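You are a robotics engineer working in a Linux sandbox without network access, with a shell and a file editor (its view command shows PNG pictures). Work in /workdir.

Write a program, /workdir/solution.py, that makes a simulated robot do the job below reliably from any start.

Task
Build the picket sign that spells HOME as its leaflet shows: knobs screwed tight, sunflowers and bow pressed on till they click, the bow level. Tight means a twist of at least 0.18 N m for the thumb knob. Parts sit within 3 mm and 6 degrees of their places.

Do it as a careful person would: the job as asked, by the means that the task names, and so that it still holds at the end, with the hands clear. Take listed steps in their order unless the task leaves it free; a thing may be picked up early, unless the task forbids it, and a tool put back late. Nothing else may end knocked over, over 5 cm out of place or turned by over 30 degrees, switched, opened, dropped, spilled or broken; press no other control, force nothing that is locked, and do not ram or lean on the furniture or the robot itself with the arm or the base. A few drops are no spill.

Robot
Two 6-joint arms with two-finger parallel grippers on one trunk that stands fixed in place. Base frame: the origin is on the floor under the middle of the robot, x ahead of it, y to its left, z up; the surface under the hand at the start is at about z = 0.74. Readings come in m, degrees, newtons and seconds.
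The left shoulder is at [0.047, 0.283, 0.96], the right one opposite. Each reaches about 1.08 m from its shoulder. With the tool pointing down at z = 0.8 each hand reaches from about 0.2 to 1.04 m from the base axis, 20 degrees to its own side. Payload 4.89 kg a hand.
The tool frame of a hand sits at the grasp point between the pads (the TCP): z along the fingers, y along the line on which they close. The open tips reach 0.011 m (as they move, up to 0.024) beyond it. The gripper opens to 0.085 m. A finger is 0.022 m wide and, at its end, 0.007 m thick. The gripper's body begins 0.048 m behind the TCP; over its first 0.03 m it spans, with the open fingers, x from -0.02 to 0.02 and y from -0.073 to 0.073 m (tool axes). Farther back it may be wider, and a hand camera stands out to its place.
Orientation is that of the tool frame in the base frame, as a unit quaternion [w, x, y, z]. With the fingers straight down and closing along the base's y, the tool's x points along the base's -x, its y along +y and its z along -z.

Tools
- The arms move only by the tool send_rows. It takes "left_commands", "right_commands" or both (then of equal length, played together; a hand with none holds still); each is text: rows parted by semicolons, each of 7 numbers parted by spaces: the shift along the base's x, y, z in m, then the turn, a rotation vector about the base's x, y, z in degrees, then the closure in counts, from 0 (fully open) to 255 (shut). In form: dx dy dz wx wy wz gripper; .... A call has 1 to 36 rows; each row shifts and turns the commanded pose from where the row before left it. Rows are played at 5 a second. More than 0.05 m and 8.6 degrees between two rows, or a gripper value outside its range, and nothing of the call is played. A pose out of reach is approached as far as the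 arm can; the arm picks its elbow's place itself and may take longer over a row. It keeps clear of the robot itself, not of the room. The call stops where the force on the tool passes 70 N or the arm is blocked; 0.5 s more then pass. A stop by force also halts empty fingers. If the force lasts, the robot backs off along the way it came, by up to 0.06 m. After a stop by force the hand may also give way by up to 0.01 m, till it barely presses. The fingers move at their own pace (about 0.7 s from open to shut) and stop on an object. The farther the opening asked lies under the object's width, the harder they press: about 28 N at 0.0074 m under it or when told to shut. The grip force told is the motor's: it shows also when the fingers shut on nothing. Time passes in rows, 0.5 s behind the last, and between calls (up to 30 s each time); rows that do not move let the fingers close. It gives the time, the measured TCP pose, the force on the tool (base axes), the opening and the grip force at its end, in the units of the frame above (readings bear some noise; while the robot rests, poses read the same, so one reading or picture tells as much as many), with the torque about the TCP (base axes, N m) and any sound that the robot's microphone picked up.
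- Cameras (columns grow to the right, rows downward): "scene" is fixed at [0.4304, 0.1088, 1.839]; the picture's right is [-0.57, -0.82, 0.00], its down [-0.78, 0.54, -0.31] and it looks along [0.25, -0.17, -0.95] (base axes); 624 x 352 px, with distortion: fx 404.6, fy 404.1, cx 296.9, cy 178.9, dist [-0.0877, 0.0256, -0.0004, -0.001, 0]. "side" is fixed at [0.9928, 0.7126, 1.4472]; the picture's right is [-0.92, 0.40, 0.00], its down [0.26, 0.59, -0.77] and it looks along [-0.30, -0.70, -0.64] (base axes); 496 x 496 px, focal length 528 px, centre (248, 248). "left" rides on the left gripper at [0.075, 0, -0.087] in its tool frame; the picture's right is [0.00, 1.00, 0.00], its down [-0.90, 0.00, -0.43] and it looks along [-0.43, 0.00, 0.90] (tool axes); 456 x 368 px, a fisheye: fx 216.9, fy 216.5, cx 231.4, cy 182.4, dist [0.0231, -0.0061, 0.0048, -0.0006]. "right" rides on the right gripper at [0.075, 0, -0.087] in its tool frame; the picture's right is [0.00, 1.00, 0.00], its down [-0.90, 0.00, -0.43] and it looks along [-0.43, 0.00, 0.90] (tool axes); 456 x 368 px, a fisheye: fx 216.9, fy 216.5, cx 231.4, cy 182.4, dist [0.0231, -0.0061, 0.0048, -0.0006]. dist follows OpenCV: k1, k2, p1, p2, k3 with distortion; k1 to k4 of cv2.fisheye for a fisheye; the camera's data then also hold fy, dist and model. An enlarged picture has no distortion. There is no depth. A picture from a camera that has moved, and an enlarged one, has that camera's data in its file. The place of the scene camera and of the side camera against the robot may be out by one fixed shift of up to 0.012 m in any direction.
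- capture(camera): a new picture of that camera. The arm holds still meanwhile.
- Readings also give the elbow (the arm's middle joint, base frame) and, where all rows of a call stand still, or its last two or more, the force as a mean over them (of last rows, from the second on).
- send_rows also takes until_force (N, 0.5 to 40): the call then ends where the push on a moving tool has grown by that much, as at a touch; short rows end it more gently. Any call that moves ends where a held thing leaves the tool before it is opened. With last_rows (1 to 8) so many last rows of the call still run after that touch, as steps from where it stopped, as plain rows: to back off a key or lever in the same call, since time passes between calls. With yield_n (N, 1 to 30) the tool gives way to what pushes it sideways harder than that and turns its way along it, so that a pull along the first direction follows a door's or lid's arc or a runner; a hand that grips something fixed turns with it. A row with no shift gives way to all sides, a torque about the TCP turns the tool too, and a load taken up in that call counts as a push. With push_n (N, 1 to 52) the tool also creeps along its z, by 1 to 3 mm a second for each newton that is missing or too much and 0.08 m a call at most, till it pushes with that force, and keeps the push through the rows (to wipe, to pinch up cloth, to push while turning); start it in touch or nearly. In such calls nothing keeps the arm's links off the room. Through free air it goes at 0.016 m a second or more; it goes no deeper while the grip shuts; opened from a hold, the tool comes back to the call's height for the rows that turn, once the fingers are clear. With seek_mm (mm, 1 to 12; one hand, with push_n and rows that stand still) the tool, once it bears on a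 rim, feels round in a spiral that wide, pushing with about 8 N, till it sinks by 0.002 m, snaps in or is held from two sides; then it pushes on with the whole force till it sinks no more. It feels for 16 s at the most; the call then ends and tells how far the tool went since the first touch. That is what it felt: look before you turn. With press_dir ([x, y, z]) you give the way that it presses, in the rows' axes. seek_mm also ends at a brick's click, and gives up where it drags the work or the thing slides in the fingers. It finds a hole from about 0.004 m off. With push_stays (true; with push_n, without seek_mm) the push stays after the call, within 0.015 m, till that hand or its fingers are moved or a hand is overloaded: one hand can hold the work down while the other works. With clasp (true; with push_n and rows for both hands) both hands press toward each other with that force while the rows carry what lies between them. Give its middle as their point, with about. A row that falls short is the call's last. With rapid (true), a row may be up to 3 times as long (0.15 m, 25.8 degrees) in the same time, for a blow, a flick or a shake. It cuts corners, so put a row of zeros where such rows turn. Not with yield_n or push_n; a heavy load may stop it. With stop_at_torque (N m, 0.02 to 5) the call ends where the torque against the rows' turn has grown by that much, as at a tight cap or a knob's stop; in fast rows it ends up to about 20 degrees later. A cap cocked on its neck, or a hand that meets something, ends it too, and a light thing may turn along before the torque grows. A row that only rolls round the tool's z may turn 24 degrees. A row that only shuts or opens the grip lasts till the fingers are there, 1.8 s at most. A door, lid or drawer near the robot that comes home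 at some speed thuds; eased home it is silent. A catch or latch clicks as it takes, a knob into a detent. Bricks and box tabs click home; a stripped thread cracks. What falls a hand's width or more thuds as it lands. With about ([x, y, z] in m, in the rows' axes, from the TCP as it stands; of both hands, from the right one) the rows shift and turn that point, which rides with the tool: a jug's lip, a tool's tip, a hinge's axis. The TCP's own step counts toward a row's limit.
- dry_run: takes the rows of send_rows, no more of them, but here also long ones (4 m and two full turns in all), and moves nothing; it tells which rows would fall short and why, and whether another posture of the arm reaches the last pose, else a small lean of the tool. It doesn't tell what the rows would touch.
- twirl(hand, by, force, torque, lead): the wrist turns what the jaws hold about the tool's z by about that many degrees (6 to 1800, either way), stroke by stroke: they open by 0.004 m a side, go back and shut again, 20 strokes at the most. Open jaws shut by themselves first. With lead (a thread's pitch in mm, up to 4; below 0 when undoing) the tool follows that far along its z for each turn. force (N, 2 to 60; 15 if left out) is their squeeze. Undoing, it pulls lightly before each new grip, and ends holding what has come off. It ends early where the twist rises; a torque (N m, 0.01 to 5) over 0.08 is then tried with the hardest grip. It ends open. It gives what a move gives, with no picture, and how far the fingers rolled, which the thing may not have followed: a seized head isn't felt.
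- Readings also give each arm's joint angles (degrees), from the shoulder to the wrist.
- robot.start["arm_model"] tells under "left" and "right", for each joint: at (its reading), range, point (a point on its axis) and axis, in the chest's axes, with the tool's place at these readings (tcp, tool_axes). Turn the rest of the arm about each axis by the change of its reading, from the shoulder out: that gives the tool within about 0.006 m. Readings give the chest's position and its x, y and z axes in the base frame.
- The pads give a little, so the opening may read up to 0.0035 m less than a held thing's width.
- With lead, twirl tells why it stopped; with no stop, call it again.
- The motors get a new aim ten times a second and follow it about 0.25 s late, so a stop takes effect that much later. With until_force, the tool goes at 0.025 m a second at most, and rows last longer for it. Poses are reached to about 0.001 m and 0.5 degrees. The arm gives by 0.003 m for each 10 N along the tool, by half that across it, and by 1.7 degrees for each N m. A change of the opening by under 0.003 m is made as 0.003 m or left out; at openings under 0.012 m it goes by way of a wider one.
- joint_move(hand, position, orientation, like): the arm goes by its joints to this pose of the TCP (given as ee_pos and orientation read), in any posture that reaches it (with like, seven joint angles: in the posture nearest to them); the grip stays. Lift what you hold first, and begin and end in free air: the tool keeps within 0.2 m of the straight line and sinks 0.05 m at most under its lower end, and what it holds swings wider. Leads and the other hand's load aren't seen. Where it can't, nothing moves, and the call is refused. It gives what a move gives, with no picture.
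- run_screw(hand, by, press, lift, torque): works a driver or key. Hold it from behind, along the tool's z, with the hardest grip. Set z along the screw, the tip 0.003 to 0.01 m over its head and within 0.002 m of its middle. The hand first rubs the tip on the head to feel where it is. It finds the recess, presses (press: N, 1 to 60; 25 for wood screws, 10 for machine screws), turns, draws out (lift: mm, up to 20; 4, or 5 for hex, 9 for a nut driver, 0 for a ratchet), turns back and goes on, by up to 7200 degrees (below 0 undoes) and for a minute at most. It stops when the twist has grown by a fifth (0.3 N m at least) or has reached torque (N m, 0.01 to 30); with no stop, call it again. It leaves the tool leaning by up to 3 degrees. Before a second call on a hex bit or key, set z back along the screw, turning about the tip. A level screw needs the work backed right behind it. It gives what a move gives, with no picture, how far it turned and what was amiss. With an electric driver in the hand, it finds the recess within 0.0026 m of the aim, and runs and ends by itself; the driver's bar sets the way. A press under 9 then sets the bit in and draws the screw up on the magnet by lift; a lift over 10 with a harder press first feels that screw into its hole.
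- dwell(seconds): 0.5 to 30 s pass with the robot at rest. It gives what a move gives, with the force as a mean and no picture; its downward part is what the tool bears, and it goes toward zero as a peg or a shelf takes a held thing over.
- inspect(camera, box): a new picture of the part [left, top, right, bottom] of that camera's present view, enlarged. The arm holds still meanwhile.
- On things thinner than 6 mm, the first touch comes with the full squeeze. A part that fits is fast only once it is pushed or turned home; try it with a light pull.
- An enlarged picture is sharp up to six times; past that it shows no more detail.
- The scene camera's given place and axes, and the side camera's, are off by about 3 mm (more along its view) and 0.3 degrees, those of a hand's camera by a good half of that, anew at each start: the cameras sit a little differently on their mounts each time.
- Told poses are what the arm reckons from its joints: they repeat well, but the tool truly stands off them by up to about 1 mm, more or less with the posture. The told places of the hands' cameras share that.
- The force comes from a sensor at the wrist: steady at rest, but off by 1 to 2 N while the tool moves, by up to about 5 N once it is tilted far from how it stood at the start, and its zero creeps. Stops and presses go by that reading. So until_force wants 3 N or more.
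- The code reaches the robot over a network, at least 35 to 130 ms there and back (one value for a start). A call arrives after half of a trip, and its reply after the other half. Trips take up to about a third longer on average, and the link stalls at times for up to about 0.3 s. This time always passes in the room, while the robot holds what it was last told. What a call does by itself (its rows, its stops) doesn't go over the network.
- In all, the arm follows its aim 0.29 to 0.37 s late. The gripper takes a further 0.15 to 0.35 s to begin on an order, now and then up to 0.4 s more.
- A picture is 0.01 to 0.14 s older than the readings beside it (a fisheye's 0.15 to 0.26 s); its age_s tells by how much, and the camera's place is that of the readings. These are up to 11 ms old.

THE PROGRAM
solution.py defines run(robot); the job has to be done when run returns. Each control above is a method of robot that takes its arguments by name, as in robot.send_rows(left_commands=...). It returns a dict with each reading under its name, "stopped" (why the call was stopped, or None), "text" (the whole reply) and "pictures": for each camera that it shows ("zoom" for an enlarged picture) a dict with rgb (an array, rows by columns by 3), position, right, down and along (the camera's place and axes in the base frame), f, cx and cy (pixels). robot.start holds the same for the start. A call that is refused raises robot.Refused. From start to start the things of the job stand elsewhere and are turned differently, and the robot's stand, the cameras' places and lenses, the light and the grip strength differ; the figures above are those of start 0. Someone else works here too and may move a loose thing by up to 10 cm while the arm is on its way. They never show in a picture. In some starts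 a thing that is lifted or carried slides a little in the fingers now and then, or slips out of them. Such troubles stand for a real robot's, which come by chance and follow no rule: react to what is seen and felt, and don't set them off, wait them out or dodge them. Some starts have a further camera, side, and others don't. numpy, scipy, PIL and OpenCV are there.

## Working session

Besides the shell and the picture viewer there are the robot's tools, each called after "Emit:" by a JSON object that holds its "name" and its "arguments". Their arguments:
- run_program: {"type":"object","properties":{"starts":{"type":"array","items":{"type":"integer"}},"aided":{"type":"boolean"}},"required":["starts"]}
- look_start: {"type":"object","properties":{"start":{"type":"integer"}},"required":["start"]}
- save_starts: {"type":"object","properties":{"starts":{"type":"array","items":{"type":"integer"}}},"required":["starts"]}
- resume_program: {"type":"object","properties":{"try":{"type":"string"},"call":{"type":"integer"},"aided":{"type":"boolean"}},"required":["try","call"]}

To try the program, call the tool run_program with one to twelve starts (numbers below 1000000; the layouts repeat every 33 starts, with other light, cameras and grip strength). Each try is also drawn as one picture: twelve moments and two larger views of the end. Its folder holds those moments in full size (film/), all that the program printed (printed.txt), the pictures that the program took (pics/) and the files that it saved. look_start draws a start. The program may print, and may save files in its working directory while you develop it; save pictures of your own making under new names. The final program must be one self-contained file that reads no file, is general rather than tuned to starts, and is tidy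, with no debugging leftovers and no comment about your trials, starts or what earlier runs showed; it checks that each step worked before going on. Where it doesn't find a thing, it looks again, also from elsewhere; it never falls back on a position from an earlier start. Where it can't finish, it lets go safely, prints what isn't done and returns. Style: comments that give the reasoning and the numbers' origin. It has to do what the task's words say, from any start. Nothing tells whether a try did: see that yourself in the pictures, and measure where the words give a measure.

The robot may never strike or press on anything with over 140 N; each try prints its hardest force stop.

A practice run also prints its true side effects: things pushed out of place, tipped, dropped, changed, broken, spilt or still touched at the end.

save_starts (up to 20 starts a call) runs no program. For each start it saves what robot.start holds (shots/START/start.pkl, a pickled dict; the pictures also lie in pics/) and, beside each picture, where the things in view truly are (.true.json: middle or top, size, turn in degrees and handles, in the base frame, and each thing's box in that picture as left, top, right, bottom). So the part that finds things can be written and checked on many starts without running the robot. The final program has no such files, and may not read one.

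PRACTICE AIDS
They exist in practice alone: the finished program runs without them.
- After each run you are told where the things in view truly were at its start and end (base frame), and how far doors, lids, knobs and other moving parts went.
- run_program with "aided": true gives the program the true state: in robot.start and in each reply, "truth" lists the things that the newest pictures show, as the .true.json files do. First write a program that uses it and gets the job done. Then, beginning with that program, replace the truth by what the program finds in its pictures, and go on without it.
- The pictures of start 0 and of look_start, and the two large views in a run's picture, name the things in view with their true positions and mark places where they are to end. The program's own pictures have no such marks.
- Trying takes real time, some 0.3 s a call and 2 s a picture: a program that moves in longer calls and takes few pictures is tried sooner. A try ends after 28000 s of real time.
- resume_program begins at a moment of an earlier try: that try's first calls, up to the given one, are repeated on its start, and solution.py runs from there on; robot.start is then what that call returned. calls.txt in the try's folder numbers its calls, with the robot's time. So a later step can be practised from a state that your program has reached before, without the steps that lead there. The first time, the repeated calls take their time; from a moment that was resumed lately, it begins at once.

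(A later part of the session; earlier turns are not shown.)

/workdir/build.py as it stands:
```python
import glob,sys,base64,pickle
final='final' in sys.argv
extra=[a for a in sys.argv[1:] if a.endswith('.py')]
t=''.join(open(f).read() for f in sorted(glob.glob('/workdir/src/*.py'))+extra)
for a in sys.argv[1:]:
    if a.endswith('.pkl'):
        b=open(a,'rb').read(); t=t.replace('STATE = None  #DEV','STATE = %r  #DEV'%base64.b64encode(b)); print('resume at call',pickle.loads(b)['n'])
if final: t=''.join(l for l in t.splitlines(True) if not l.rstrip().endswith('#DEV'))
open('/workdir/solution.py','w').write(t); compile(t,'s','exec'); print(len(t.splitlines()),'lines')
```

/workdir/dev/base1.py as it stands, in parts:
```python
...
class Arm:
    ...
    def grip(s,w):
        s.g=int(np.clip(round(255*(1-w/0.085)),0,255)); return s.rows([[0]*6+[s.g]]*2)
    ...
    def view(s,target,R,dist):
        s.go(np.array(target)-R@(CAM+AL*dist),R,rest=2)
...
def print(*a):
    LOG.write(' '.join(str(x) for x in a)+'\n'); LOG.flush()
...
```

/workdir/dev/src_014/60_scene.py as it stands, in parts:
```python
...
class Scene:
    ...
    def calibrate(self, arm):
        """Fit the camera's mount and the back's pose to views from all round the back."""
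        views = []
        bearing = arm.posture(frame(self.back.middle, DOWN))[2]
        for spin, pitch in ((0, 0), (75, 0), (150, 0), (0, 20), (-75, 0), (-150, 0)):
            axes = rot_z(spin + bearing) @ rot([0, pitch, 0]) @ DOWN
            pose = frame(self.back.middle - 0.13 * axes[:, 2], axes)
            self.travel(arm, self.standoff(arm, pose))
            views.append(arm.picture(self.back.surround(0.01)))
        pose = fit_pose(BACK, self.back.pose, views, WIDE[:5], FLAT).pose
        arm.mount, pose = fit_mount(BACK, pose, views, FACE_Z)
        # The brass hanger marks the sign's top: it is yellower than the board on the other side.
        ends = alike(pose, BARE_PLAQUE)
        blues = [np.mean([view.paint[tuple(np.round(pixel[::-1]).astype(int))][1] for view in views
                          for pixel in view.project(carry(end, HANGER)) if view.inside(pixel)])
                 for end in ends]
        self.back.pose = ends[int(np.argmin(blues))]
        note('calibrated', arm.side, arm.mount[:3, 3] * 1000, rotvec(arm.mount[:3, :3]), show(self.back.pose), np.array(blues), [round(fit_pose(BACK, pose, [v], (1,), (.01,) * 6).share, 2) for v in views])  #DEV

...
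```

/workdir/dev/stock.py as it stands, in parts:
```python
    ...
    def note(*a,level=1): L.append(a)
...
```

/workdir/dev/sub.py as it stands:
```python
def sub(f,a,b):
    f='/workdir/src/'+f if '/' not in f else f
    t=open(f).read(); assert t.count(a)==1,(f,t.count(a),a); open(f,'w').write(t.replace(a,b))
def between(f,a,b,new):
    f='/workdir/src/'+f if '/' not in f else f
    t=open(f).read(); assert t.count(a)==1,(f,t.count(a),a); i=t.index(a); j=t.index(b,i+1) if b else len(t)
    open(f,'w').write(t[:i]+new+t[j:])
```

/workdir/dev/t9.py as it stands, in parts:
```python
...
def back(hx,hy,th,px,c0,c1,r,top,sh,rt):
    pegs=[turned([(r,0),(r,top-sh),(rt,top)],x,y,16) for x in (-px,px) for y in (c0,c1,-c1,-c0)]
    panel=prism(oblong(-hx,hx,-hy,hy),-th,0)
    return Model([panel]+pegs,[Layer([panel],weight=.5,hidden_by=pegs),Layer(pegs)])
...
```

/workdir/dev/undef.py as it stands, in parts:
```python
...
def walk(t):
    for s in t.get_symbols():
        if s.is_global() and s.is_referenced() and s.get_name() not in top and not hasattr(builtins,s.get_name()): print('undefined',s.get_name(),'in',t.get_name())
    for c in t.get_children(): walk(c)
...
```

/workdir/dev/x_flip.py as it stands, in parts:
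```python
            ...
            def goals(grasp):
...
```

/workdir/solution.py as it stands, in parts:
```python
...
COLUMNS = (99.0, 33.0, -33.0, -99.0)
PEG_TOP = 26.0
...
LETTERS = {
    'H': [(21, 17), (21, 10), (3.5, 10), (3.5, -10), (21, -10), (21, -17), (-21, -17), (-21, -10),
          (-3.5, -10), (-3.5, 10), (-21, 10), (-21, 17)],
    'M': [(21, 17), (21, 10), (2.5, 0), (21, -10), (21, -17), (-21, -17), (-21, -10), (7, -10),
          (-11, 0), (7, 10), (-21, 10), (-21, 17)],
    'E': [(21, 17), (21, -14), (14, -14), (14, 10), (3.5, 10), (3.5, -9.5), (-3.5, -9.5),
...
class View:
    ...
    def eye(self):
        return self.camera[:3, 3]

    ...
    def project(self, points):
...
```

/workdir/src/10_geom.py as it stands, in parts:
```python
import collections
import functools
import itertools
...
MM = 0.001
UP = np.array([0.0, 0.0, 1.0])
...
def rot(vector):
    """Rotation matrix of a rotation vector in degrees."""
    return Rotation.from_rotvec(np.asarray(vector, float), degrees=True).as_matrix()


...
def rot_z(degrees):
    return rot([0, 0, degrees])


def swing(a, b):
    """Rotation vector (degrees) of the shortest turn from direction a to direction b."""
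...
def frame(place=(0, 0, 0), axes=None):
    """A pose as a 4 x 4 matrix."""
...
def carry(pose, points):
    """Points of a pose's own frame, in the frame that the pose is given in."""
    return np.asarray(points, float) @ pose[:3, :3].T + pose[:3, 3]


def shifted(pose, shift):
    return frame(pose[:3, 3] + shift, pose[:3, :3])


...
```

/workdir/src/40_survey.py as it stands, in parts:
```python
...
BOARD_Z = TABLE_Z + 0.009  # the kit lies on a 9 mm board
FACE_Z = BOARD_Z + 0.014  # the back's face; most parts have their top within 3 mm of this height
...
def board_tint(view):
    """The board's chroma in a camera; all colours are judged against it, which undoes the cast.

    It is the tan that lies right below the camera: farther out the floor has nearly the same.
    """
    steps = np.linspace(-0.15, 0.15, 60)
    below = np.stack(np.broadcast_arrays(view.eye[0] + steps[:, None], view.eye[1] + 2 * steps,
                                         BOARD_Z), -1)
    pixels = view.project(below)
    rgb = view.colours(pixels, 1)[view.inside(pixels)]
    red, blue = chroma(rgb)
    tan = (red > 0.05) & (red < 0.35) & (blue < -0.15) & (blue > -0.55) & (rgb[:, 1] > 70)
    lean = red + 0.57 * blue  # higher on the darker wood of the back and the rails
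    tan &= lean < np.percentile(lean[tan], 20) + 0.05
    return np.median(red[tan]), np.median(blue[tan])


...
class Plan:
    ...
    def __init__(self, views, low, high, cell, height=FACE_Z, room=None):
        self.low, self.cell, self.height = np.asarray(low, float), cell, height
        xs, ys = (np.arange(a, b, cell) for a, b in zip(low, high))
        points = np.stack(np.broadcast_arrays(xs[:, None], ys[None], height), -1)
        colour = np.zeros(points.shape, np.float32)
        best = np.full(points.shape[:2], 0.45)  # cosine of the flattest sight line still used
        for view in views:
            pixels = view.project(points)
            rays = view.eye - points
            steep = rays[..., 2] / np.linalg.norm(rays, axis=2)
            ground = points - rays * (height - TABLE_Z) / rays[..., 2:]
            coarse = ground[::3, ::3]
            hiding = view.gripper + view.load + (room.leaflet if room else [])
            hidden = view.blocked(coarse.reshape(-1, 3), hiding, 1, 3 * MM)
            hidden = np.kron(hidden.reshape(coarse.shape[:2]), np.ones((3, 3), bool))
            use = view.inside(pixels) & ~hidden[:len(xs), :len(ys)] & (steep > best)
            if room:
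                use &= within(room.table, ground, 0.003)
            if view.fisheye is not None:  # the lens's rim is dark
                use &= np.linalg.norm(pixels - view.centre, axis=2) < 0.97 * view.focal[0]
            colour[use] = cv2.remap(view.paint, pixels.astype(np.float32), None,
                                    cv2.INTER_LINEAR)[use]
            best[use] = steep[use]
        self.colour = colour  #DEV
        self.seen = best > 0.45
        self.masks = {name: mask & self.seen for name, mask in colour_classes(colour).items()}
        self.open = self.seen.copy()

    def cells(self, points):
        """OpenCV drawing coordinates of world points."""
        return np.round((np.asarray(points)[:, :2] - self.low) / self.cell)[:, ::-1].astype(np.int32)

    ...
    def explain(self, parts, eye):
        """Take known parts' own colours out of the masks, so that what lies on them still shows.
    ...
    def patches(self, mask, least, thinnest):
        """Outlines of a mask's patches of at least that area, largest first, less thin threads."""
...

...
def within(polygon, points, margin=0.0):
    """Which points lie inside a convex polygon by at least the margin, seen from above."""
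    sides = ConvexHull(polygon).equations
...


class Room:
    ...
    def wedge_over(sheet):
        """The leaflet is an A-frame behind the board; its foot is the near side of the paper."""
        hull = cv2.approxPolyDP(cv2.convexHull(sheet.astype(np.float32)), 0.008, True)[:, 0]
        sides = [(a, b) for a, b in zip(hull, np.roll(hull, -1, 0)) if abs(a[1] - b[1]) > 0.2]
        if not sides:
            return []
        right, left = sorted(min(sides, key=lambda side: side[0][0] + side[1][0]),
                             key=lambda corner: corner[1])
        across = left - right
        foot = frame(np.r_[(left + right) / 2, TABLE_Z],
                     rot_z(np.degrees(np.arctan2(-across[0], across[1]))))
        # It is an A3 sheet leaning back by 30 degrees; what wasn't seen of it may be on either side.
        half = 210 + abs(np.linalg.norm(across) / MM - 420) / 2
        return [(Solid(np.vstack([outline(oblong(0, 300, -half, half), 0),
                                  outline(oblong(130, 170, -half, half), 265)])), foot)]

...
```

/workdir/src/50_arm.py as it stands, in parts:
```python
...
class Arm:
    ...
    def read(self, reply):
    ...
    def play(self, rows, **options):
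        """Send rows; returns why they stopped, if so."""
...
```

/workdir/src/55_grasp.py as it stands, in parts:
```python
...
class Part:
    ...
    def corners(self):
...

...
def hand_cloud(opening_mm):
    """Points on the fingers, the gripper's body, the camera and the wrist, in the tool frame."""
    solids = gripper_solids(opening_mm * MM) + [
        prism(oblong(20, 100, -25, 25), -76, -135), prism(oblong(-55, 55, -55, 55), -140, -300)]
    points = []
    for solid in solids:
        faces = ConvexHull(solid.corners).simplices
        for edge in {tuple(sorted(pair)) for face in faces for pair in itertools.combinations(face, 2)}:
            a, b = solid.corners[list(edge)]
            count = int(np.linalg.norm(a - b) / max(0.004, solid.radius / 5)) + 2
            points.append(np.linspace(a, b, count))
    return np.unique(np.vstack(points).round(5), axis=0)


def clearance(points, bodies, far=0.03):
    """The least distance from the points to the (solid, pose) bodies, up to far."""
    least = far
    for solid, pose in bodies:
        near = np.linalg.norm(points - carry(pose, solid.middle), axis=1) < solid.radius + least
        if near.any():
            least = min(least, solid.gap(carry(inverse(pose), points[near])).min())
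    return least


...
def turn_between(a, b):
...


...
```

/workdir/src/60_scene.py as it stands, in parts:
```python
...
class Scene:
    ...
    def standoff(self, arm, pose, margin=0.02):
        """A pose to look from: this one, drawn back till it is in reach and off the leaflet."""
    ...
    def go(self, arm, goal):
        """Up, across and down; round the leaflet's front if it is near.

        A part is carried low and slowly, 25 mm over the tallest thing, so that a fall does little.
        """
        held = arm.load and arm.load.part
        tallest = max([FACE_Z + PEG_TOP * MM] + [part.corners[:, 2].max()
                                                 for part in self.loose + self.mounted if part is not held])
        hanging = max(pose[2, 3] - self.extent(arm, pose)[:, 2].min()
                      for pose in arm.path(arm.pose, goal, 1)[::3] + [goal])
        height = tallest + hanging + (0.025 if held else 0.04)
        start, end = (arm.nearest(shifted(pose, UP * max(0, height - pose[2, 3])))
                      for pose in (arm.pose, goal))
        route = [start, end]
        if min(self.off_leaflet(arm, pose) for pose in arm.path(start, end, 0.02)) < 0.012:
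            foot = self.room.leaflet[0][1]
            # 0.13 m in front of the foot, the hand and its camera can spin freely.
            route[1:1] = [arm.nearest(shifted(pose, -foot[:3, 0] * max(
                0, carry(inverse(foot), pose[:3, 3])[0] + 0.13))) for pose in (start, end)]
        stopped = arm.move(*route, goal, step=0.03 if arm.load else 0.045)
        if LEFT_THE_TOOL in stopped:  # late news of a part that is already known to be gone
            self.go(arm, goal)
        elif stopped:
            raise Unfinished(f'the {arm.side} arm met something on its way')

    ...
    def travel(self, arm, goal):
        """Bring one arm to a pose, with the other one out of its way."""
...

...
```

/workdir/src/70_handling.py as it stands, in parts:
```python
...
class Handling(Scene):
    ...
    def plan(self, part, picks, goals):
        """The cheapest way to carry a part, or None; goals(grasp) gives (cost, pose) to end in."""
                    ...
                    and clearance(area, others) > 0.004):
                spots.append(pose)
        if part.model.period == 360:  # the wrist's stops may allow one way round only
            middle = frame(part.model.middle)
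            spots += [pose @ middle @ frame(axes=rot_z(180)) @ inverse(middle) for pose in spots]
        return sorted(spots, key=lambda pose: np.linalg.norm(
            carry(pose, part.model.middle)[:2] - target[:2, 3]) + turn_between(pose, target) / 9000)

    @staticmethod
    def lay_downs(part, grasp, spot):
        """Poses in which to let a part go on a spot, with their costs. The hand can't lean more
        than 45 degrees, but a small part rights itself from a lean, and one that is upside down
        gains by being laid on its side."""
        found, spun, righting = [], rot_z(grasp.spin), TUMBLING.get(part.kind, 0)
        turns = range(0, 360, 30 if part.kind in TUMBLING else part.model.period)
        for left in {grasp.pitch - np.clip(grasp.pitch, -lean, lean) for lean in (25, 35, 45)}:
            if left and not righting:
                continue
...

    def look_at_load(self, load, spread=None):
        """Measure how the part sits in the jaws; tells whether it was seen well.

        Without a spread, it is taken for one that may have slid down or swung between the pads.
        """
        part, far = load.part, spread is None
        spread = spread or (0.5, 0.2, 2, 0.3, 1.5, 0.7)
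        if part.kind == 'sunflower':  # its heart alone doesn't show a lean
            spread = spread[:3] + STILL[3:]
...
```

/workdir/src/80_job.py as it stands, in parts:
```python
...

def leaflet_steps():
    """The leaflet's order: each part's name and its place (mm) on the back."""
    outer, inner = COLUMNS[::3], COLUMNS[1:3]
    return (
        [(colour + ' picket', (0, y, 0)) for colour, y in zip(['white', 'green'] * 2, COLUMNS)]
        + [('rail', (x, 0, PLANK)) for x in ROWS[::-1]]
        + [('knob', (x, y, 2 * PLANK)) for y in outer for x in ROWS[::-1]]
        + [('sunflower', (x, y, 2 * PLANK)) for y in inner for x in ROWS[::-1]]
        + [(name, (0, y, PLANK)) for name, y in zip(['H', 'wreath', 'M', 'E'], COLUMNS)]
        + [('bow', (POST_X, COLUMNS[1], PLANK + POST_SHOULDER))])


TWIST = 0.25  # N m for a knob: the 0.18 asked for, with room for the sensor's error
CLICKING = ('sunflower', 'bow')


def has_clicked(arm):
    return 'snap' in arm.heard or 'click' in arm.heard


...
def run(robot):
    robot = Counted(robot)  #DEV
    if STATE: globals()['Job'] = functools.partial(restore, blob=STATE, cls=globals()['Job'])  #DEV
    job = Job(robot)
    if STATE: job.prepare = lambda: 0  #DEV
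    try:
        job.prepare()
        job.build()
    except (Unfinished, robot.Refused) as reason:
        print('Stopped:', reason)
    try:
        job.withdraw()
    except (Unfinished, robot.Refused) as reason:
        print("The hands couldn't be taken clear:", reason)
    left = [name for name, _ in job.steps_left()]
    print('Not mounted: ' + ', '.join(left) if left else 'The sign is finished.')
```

```bash
cd /workdir && python3 build.py final && python3 dev/undef.py; awk 'length>100{print FILENAME": "FNR": "length}' solution.py | wc -l; awk 'length>100{print FNR": "length": "$0}' solution.py; python3 -m pyflakes solution.py 2>&1 | head; python3 -m pycodestyle --version 2>&1 | head -1; cat dev/undef.py; cat dev/sub.py
```

```text
2181 lines
attr? bearing
attr? out
attr? stretch
attr? twist
21
502: 101:     """Logarithms of red and of blue over green; the 6 keeps noise in the dark from looking gaudy."""
594: 101:         return np.round((np.asarray(points)[:, :2] - self.low) / self.cell)[:, ::-1].astype(np.int32)
705: 101:         for wood in plan.patches((plan.masks['board'] | plan.masks['brown']) & top, 0.05, 0.015)[:1]:
725: 101:         # It is an A3 sheet leaning back by 30 degrees; what wasn't seen of it may be on either side.
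803: 101:         self.pose = frame(reply[self.side + '_ee_pos'], Rotation.from_quat([x, y, z, w]).as_matrix())
1055: 104:         for edge in {tuple(sorted(pair)) for face in faces for pair in itertools.combinations(face, 2)}:
1131: 103: ROUND_TUMBLES = [rot(rot_z(turn)[0] * lean) for lean, step in ((20, 90), (50, 45), (90, 45), (165, 90))
1176: 101:     points = carry(pose, np.stack(np.broadcast_arrays(steps[:, None], steps[None], height), -1) * MM)
1254: 108:                                                  for part in self.loose + self.mounted if part is not held])
1353: 103:                 self.travel(arm, self.standoff(arm, frame(self.back.middle - 0.13 * axes[:, 2], axes)))
1432: 103:         plan.explain([other for other in [self.back] + self.mounted + self.loose if other is not part],
1441: 101:         """Measure a loose part's pose from three sides; gives the pictures, or None if it's gone."""
1480: 104:         level = [frame(guess[:3, 3], rot(swing(guess[:3, 2], UP)) @ guess[:3, :3]) for guess in guesses]
1493: 102:         """Poses that fit a small part's colour match, turned so and lying on what may be under it."""
1616: 106:                      + turn_between(goal @ grasp.tool, tool) / 400, goal) for extra, goal in goals(grasp)]
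1648: 103:                     and within(self.room.table, area, 0.02).all() and clearance(area, others) > 0.008):
1694: 104:                 plans.append(self.plan(part, picks, functools.partial(self.lay_downs, part, spot=spot)))
1706: 101:         return bool(arm.play([np.r_[way * step * MM, 0, 0, 0] for step in steps], until_force=force))
1881: 101:         self.travel(arm, self.standoff(arm, shifted(tool, aside + UP * (grip.entry + 0.045)), 0.005))
1966: 101:             if stopped or start - arm.pose[2, 3] > 0.008:  # any deeper, the tips would meet the rail
2077: 104:         unread = [part for part in self.loose if part.name == 'plaque' and name in (*LETTERS, 'wreath')]
python3.13: No module named pyflakes
python3.13: No module named pycodestyle
import builtins,symtable,re
src=open('/workdir/solution.py').read()
t=symtable.symtable(src,'s','exec')
top={s.get_name() for s in t.get_symbols() if s.is_assigned() or s.is_imported() or s.is_namespace()}
def walk(t):
    for s in t.get_symbols():
        if s.is_global() and s.is_referenced() and s.get_name() not in top and not hasattr(builtins,s.get_name()): print('undefined',s.get_name(),'in',t.get_name())
    for c in t.get_children(): walk(c)
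walk(t)
defs=set(re.findall(r'def (\w+)',src))|set(re.findall(r'\.(\w+)(?=[\w., ]* [-+|&]?= )',src))
for m in sorted(set(re.findall(r'\b(?:self|arm|load|part|job|plan|grip|grasp)\.(\w+)',src))):
    if m not in defs: print('attr?',m)
for n in sorted(top|set(re.findall(r'def (\w+)',src))):
    if len(re.findall(r'\b'+n+r'\b',src))<2: print('unused',n)
def sub(f,a,b):
    f='/workdir/src/'+f if '/' not in f else f
    t=open(f).read(); assert t.count(a)==1,(f,t.count(a),a); open(f,'w').write(t.replace(a,b))
def between(f,a,b,new):
    f='/workdir/src/'+f if '/' not in f else f
    t=open(f).read(); assert t.count(a)==1,(f,t.count(a),a); i=t.index(a); j=t.index(b,i+1) if b else len(t)
    open(f,'w').write(t[:i]+new+t[j:])
```

```bash
cd /workdir && cp -r src dev/src_before_tidy && cat > /tmp/e.py <<'EOF'
exec(open('/workdir/dev/sub.py').read())
sub('10_geom.py','import collections\n','''"""Build the HOME picket sign as its leaflet shows, with two arms and their hand cameras.

The hands first photograph the table and find the kit's parts by colour. Each part is then measured
by fitting a model of its outline to close-ups, taken, measured again in the jaws, and lowered onto
its pegs by feel. Knobs are turned till the twist rises; sunflowers and bow are pressed till they
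click. A step counts as done only once the part has been seen in its place. A part that has slipped
or been moved is searched for and taken anew, and one that lies awkwardly is first laid down flat.

Poses are 4 x 4 matrices in the base frame. Lengths are in metres and angles in degrees, unless
a comment says millimetres.
"""

import collections
''')
sub('40_survey.py','"""Logarithms of red and of blue over green; the 6 keeps noise in the dark from looking gaudy."""','"""Logarithms of red and of blue over green; the 6 keeps noise in the dark from having a hue."""')
sub('40_survey.py','''        return np.round((np.asarray(points)[:, :2] - self.low) / self.cell)[:, ::-1].astype(np.int32)
''','''        cells = (np.asarray(points)[:, :2] - self.low) / self.cell
        return np.round(cells[:, ::-1]).astype(np.int32)
''')
sub('40_survey.py','''        for wood in plan.patches((plan.masks['board'] | plan.masks['brown']) & top, 0.05, 0.015)[:1]:
''','''        wooden = (plan.masks['board'] | plan.masks['brown']) & top
        for wood in plan.patches(wooden, 0.05, 0.015)[:1]:
''')
sub('40_survey.py',"# It is an A3 sheet leaning back by 30 degrees; what wasn't seen of it may be on either side.","# It is an A3 sheet leaning back by 30 degrees; an unseen strip may be on either side.")
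sub('50_arm.py','''        self.pose = frame(reply[self.side + '_ee_pos'], Rotation.from_quat([x, y, z, w]).as_matrix())
''','''        axes = Rotation.from_quat([x, y, z, w]).as_matrix()
        self.pose = frame(reply[self.side + '_ee_pos'], axes)
''')
sub('55_grasp.py','''        faces = ConvexHull(solid.corners).simplices
        for edge in {tuple(sorted(pair)) for face in faces for pair in itertools.combinations(face, 2)}:
''','''        faces = np.sort(ConvexHull(solid.corners).simplices)
        for edge in {pair for face in faces for pair in itertools.combinations(face, 2)}:
''')
sub('60_scene.py','''ROUND_TUMBLES = [rot(rot_z(turn)[0] * lean) for lean, step in ((20, 90), (50, 45), (90, 45), (165, 90))
''','''ROUND_TUMBLES = [rot(rot_z(turn)[0] * lean)
                 for lean, step in ((20, 90), (50, 45), (90, 45), (165, 90))
''')
sub('60_scene.py','''    points = carry(pose, np.stack(np.broadcast_arrays(steps[:, None], steps[None], height), -1) * MM)
''','''    points = carry(pose, grid(steps, steps, height) * MM)
''')
sub('10_geom.py','''def shifted(pose, shift):''','''def grid(xs, ys, z):
    """A level lattice of points, with x along the rows and y along the columns."""
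    return np.stack(np.broadcast_arrays(xs[:, None], ys[None], z), -1)


def shifted(pose, shift):''')
sub('40_survey.py','''    below = np.stack(np.broadcast_arrays(view.eye[0] + steps[:, None], view.eye[1] + 2 * steps,
                                         BOARD_Z), -1)
    pixels = view.project(below)
''','''    pixels = view.project(grid(view.eye[0] + steps, view.eye[1] + 2 * steps, BOARD_Z))
''')
sub('40_survey.py','''        points = np.stack(np.broadcast_arrays(xs[:, None], ys[None], height), -1)
''','''        points = grid(xs, ys, height)
''')
sub('60_scene.py','''        tallest = max([FACE_Z + PEG_TOP * MM] + [part.corners[:, 2].max()
                                                 for part in self.loose + self.mounted if part is not held])
''','''        tops = [part.corners[:, 2].max() for part in self.loose + self.mounted if part is not held]
        tallest = max([FACE_Z + PEG_TOP * MM] + tops)
''')
sub('60_scene.py','''                self.travel(arm, self.standoff(arm, frame(self.back.middle - 0.13 * axes[:, 2], axes)))
''','''                pose = frame(self.back.middle - 0.13 * axes[:, 2], axes)
                self.travel(arm, self.standoff(arm, pose))
''')
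sub('60_scene.py','''        plan.explain([other for other in [self.back] + self.mounted + self.loose if other is not part],
                     view.eye)
''','''        known = [self.back] + self.mounted + self.loose
        plan.explain([other for other in known if other is not part], view.eye)
''')
sub('60_scene.py','''"""Measure a loose part's pose from three sides; gives the pictures, or None if it's gone."""''','''"""Measure a loose part from three sides; gives the pictures, or None if it is gone."""''')
sub('60_scene.py','''        level = [frame(guess[:3, 3], rot(swing(guess[:3, 2], UP)) @ guess[:3, :3]) for guess in guesses]
''','''        level = [frame(guess[:3, 3], rot(swing(guess[:3, 2], UP)) @ guess[:3, :3])
                 for guess in guesses]
''')
sub('60_scene.py','''"""Poses that fit a small part's colour match, turned so and lying on what may be under it."""''','''"""Poses that fit a small part's colour match, turned so and resting on what is below."""''')
sub('70_handling.py','''                     + turn_between(goal @ grasp.tool, tool) / 400, goal) for extra, goal in goals(grasp)]
''','''                     + turn_between(goal @ grasp.tool, tool) / 400, goal)
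                    for extra, goal in goals(grasp)]
''')
sub('70_handling.py','''                    and within(self.room.table, area, 0.02).all() and clearance(area, others) > 0.008):
''','''                    and within(self.room.table, area, 0.02).all()
                    and clearance(area, others) > 0.008):
''')
sub('70_handling.py','''                plans.append(self.plan(part, picks, functools.partial(self.lay_downs, part, spot=spot)))
''','''                goals = functools.partial(self.lay_downs, part, spot=spot)
                plans.append(self.plan(part, picks, goals))
''')
sub('70_handling.py','''        return bool(arm.play([np.r_[way * step * MM, 0, 0, 0] for step in steps], until_force=force))
''','''        rows = [np.r_[way * step * MM, 0, 0, 0] for step in steps]
        return bool(arm.play(rows, until_force=force))
''')
sub('80_job.py','''        self.travel(arm, self.standoff(arm, shifted(tool, aside + UP * (grip.entry + 0.045)), 0.005))
''','''        above = shifted(tool, aside + UP * (grip.entry + 0.045))
        self.travel(arm, self.standoff(arm, above, 0.005))
''')
sub('80_job.py','''# any deeper, the tips would meet the rail''','''# deeper, the tips would meet the rail''')
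sub('80_job.py','''        unread = [part for part in self.loose if part.name == 'plaque' and name in (*LETTERS, 'wreath')]
''','''        unread = [part for part in self.loose if part.name == 'plaque' and name in PLAQUES]
''')
sub('80_job.py','''zip(['H', 'wreath', 'M', 'E'], COLUMNS)''','''zip(PLAQUES, COLUMNS)''')
between('80_job.py','def leaflet_steps():','    """The leaflet','''PLAQUES = ('H', 'wreath', 'M', 'E')  # from the left; the wreath stands for the O
CLICKING = ('sunflower', 'bow')
TWIST = 0.25  # N m for a knob: the 0.18 asked for, with room for the sensor's error


def leaflet_steps():
''')
sub('80_job.py','''TWIST = 0.25  # N m for a knob: the 0.18 asked for, with room for the sensor's error
CLICKING = ('sunflower', 'bow')


def has_clicked''','''def has_clicked''')
EOF
python3 /tmp/e.py && python3 build.py final && awk 'length>100{print FNR": "length": "$0}' solution.py; python3 dev/undef.py; grep -n "broadcast_arrays" src/*.py
```

```text
2208 lines
attr? bearing
attr? out
attr? stretch
attr? twist
src/10_geom.py:84:    return np.stack(np.broadcast_arrays(xs[:, None], ys[None], z), -1)
```

```bash
cd /workdir && cat > dev/unused.py <<'EOF'
import ast
t=ast.parse(open('/workdir/solution.py').read())
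st,ld=set(),set()
for n in ast.walk(t):
    if isinstance(n,ast.Attribute): (st if isinstance(n.ctx,ast.Store) else ld).add(n.attr)
print('attrs never read',st-ld)
for f in ast.walk(t):
    if isinstance(f,ast.FunctionDef):
        s={n.id for n in ast.walk(f) if isinstance(n,ast.Name) and isinstance(n.ctx,ast.Store)}|{a.arg for a in f.args.args}
        l={n.id for n in ast.walk(f) if isinstance(n,ast.Name) and isinstance(n.ctx,ast.Load)}
        if s-l-{'_'}: print(f.name,s-l-{'_'})
# default args never overridden
calls={}
for n in ast.walk(t):
    if isinstance(n,ast.Call):
        name=n.func.attr if isinstance(n.func,ast.Attribute) else getattr(n.func,'id',None)
        calls.setdefault(name,[]).append(n)
for c in ast.walk(t):
    if isinstance(c,(ast.ClassDef,ast.Module)):
        for f in c.body:
            if isinstance(f,ast.FunctionDef) and f.args.defaults:
                name=c.name if f.name=='__init__' else f.name
                args=[a.arg for a in f.args.args if a.arg!='self']
                for i,a in enumerate(args):
                    if i>=len(args)-len(f.args.defaults):
                        if not any(len(k.args)>i or any(w.arg==a for w in k.keywords) and True or any(isinstance(x,ast.Starred) for x in k.args) for k in calls.get(name,[])): print('default never overridden',name,a)
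EOF
python3 dev/unused.py; grep -n "^\s*#\|  # " solution.py | cut -c1-150 | grep -iE "start|trial|run|earlier|test|tried|seen in|measured" 
```

```text
attrs never read set()
look_at_load {'self'}
default never overridden clearance far
146:# Sizes are in mm, measured in close-up pictures of the parts. Each part's frame has its origin in
585:        best = np.full(points.shape[:2], 0.45)  # cosine of the flattest sight line still used
1146:STILL = (0.1,) * 6  # and of one whose pose is only to be tested
1148:# Turns from which the search for a small part's pose starts; knobs and sunflowers rest at about 50.
1993:            if stopped or start - arm.pose[2, 3] > 0.008:  # deeper, the tips would meet the rail
```

```bash
cd /workdir && cat > /tmp/e.py <<'EOF'
exec(open('/workdir/dev/sub.py').read())
sub('70_handling.py','''    def look_at_load(self, load, spread=None):''','''    @staticmethod
    def look_at_load(load, spread=None):''')
sub('55_grasp.py','''def clearance(points, bodies, far=0.03):
    """The least distance from the points to the (solid, pose) bodies, up to far."""
    least = far
''','''def clearance(points, bodies):
    """The least distance from the points to the (solid, pose) bodies, up to 30 mm."""
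    least = 0.03
''')
sub('80_job.py','''    except (Unfinished, robot.Refused) as reason:
        print('Stopped:', reason)
''','''    except Exception as reason:  # whatever has gone wrong, the hands must still let go and leave
        print('Stopped:', reason)
        import traceback; note('TRACE', traceback.format_exc())  #DEV
''')
EOF
python3 /tmp/e.py && python3 build.py
```

```text
2299 lines
```

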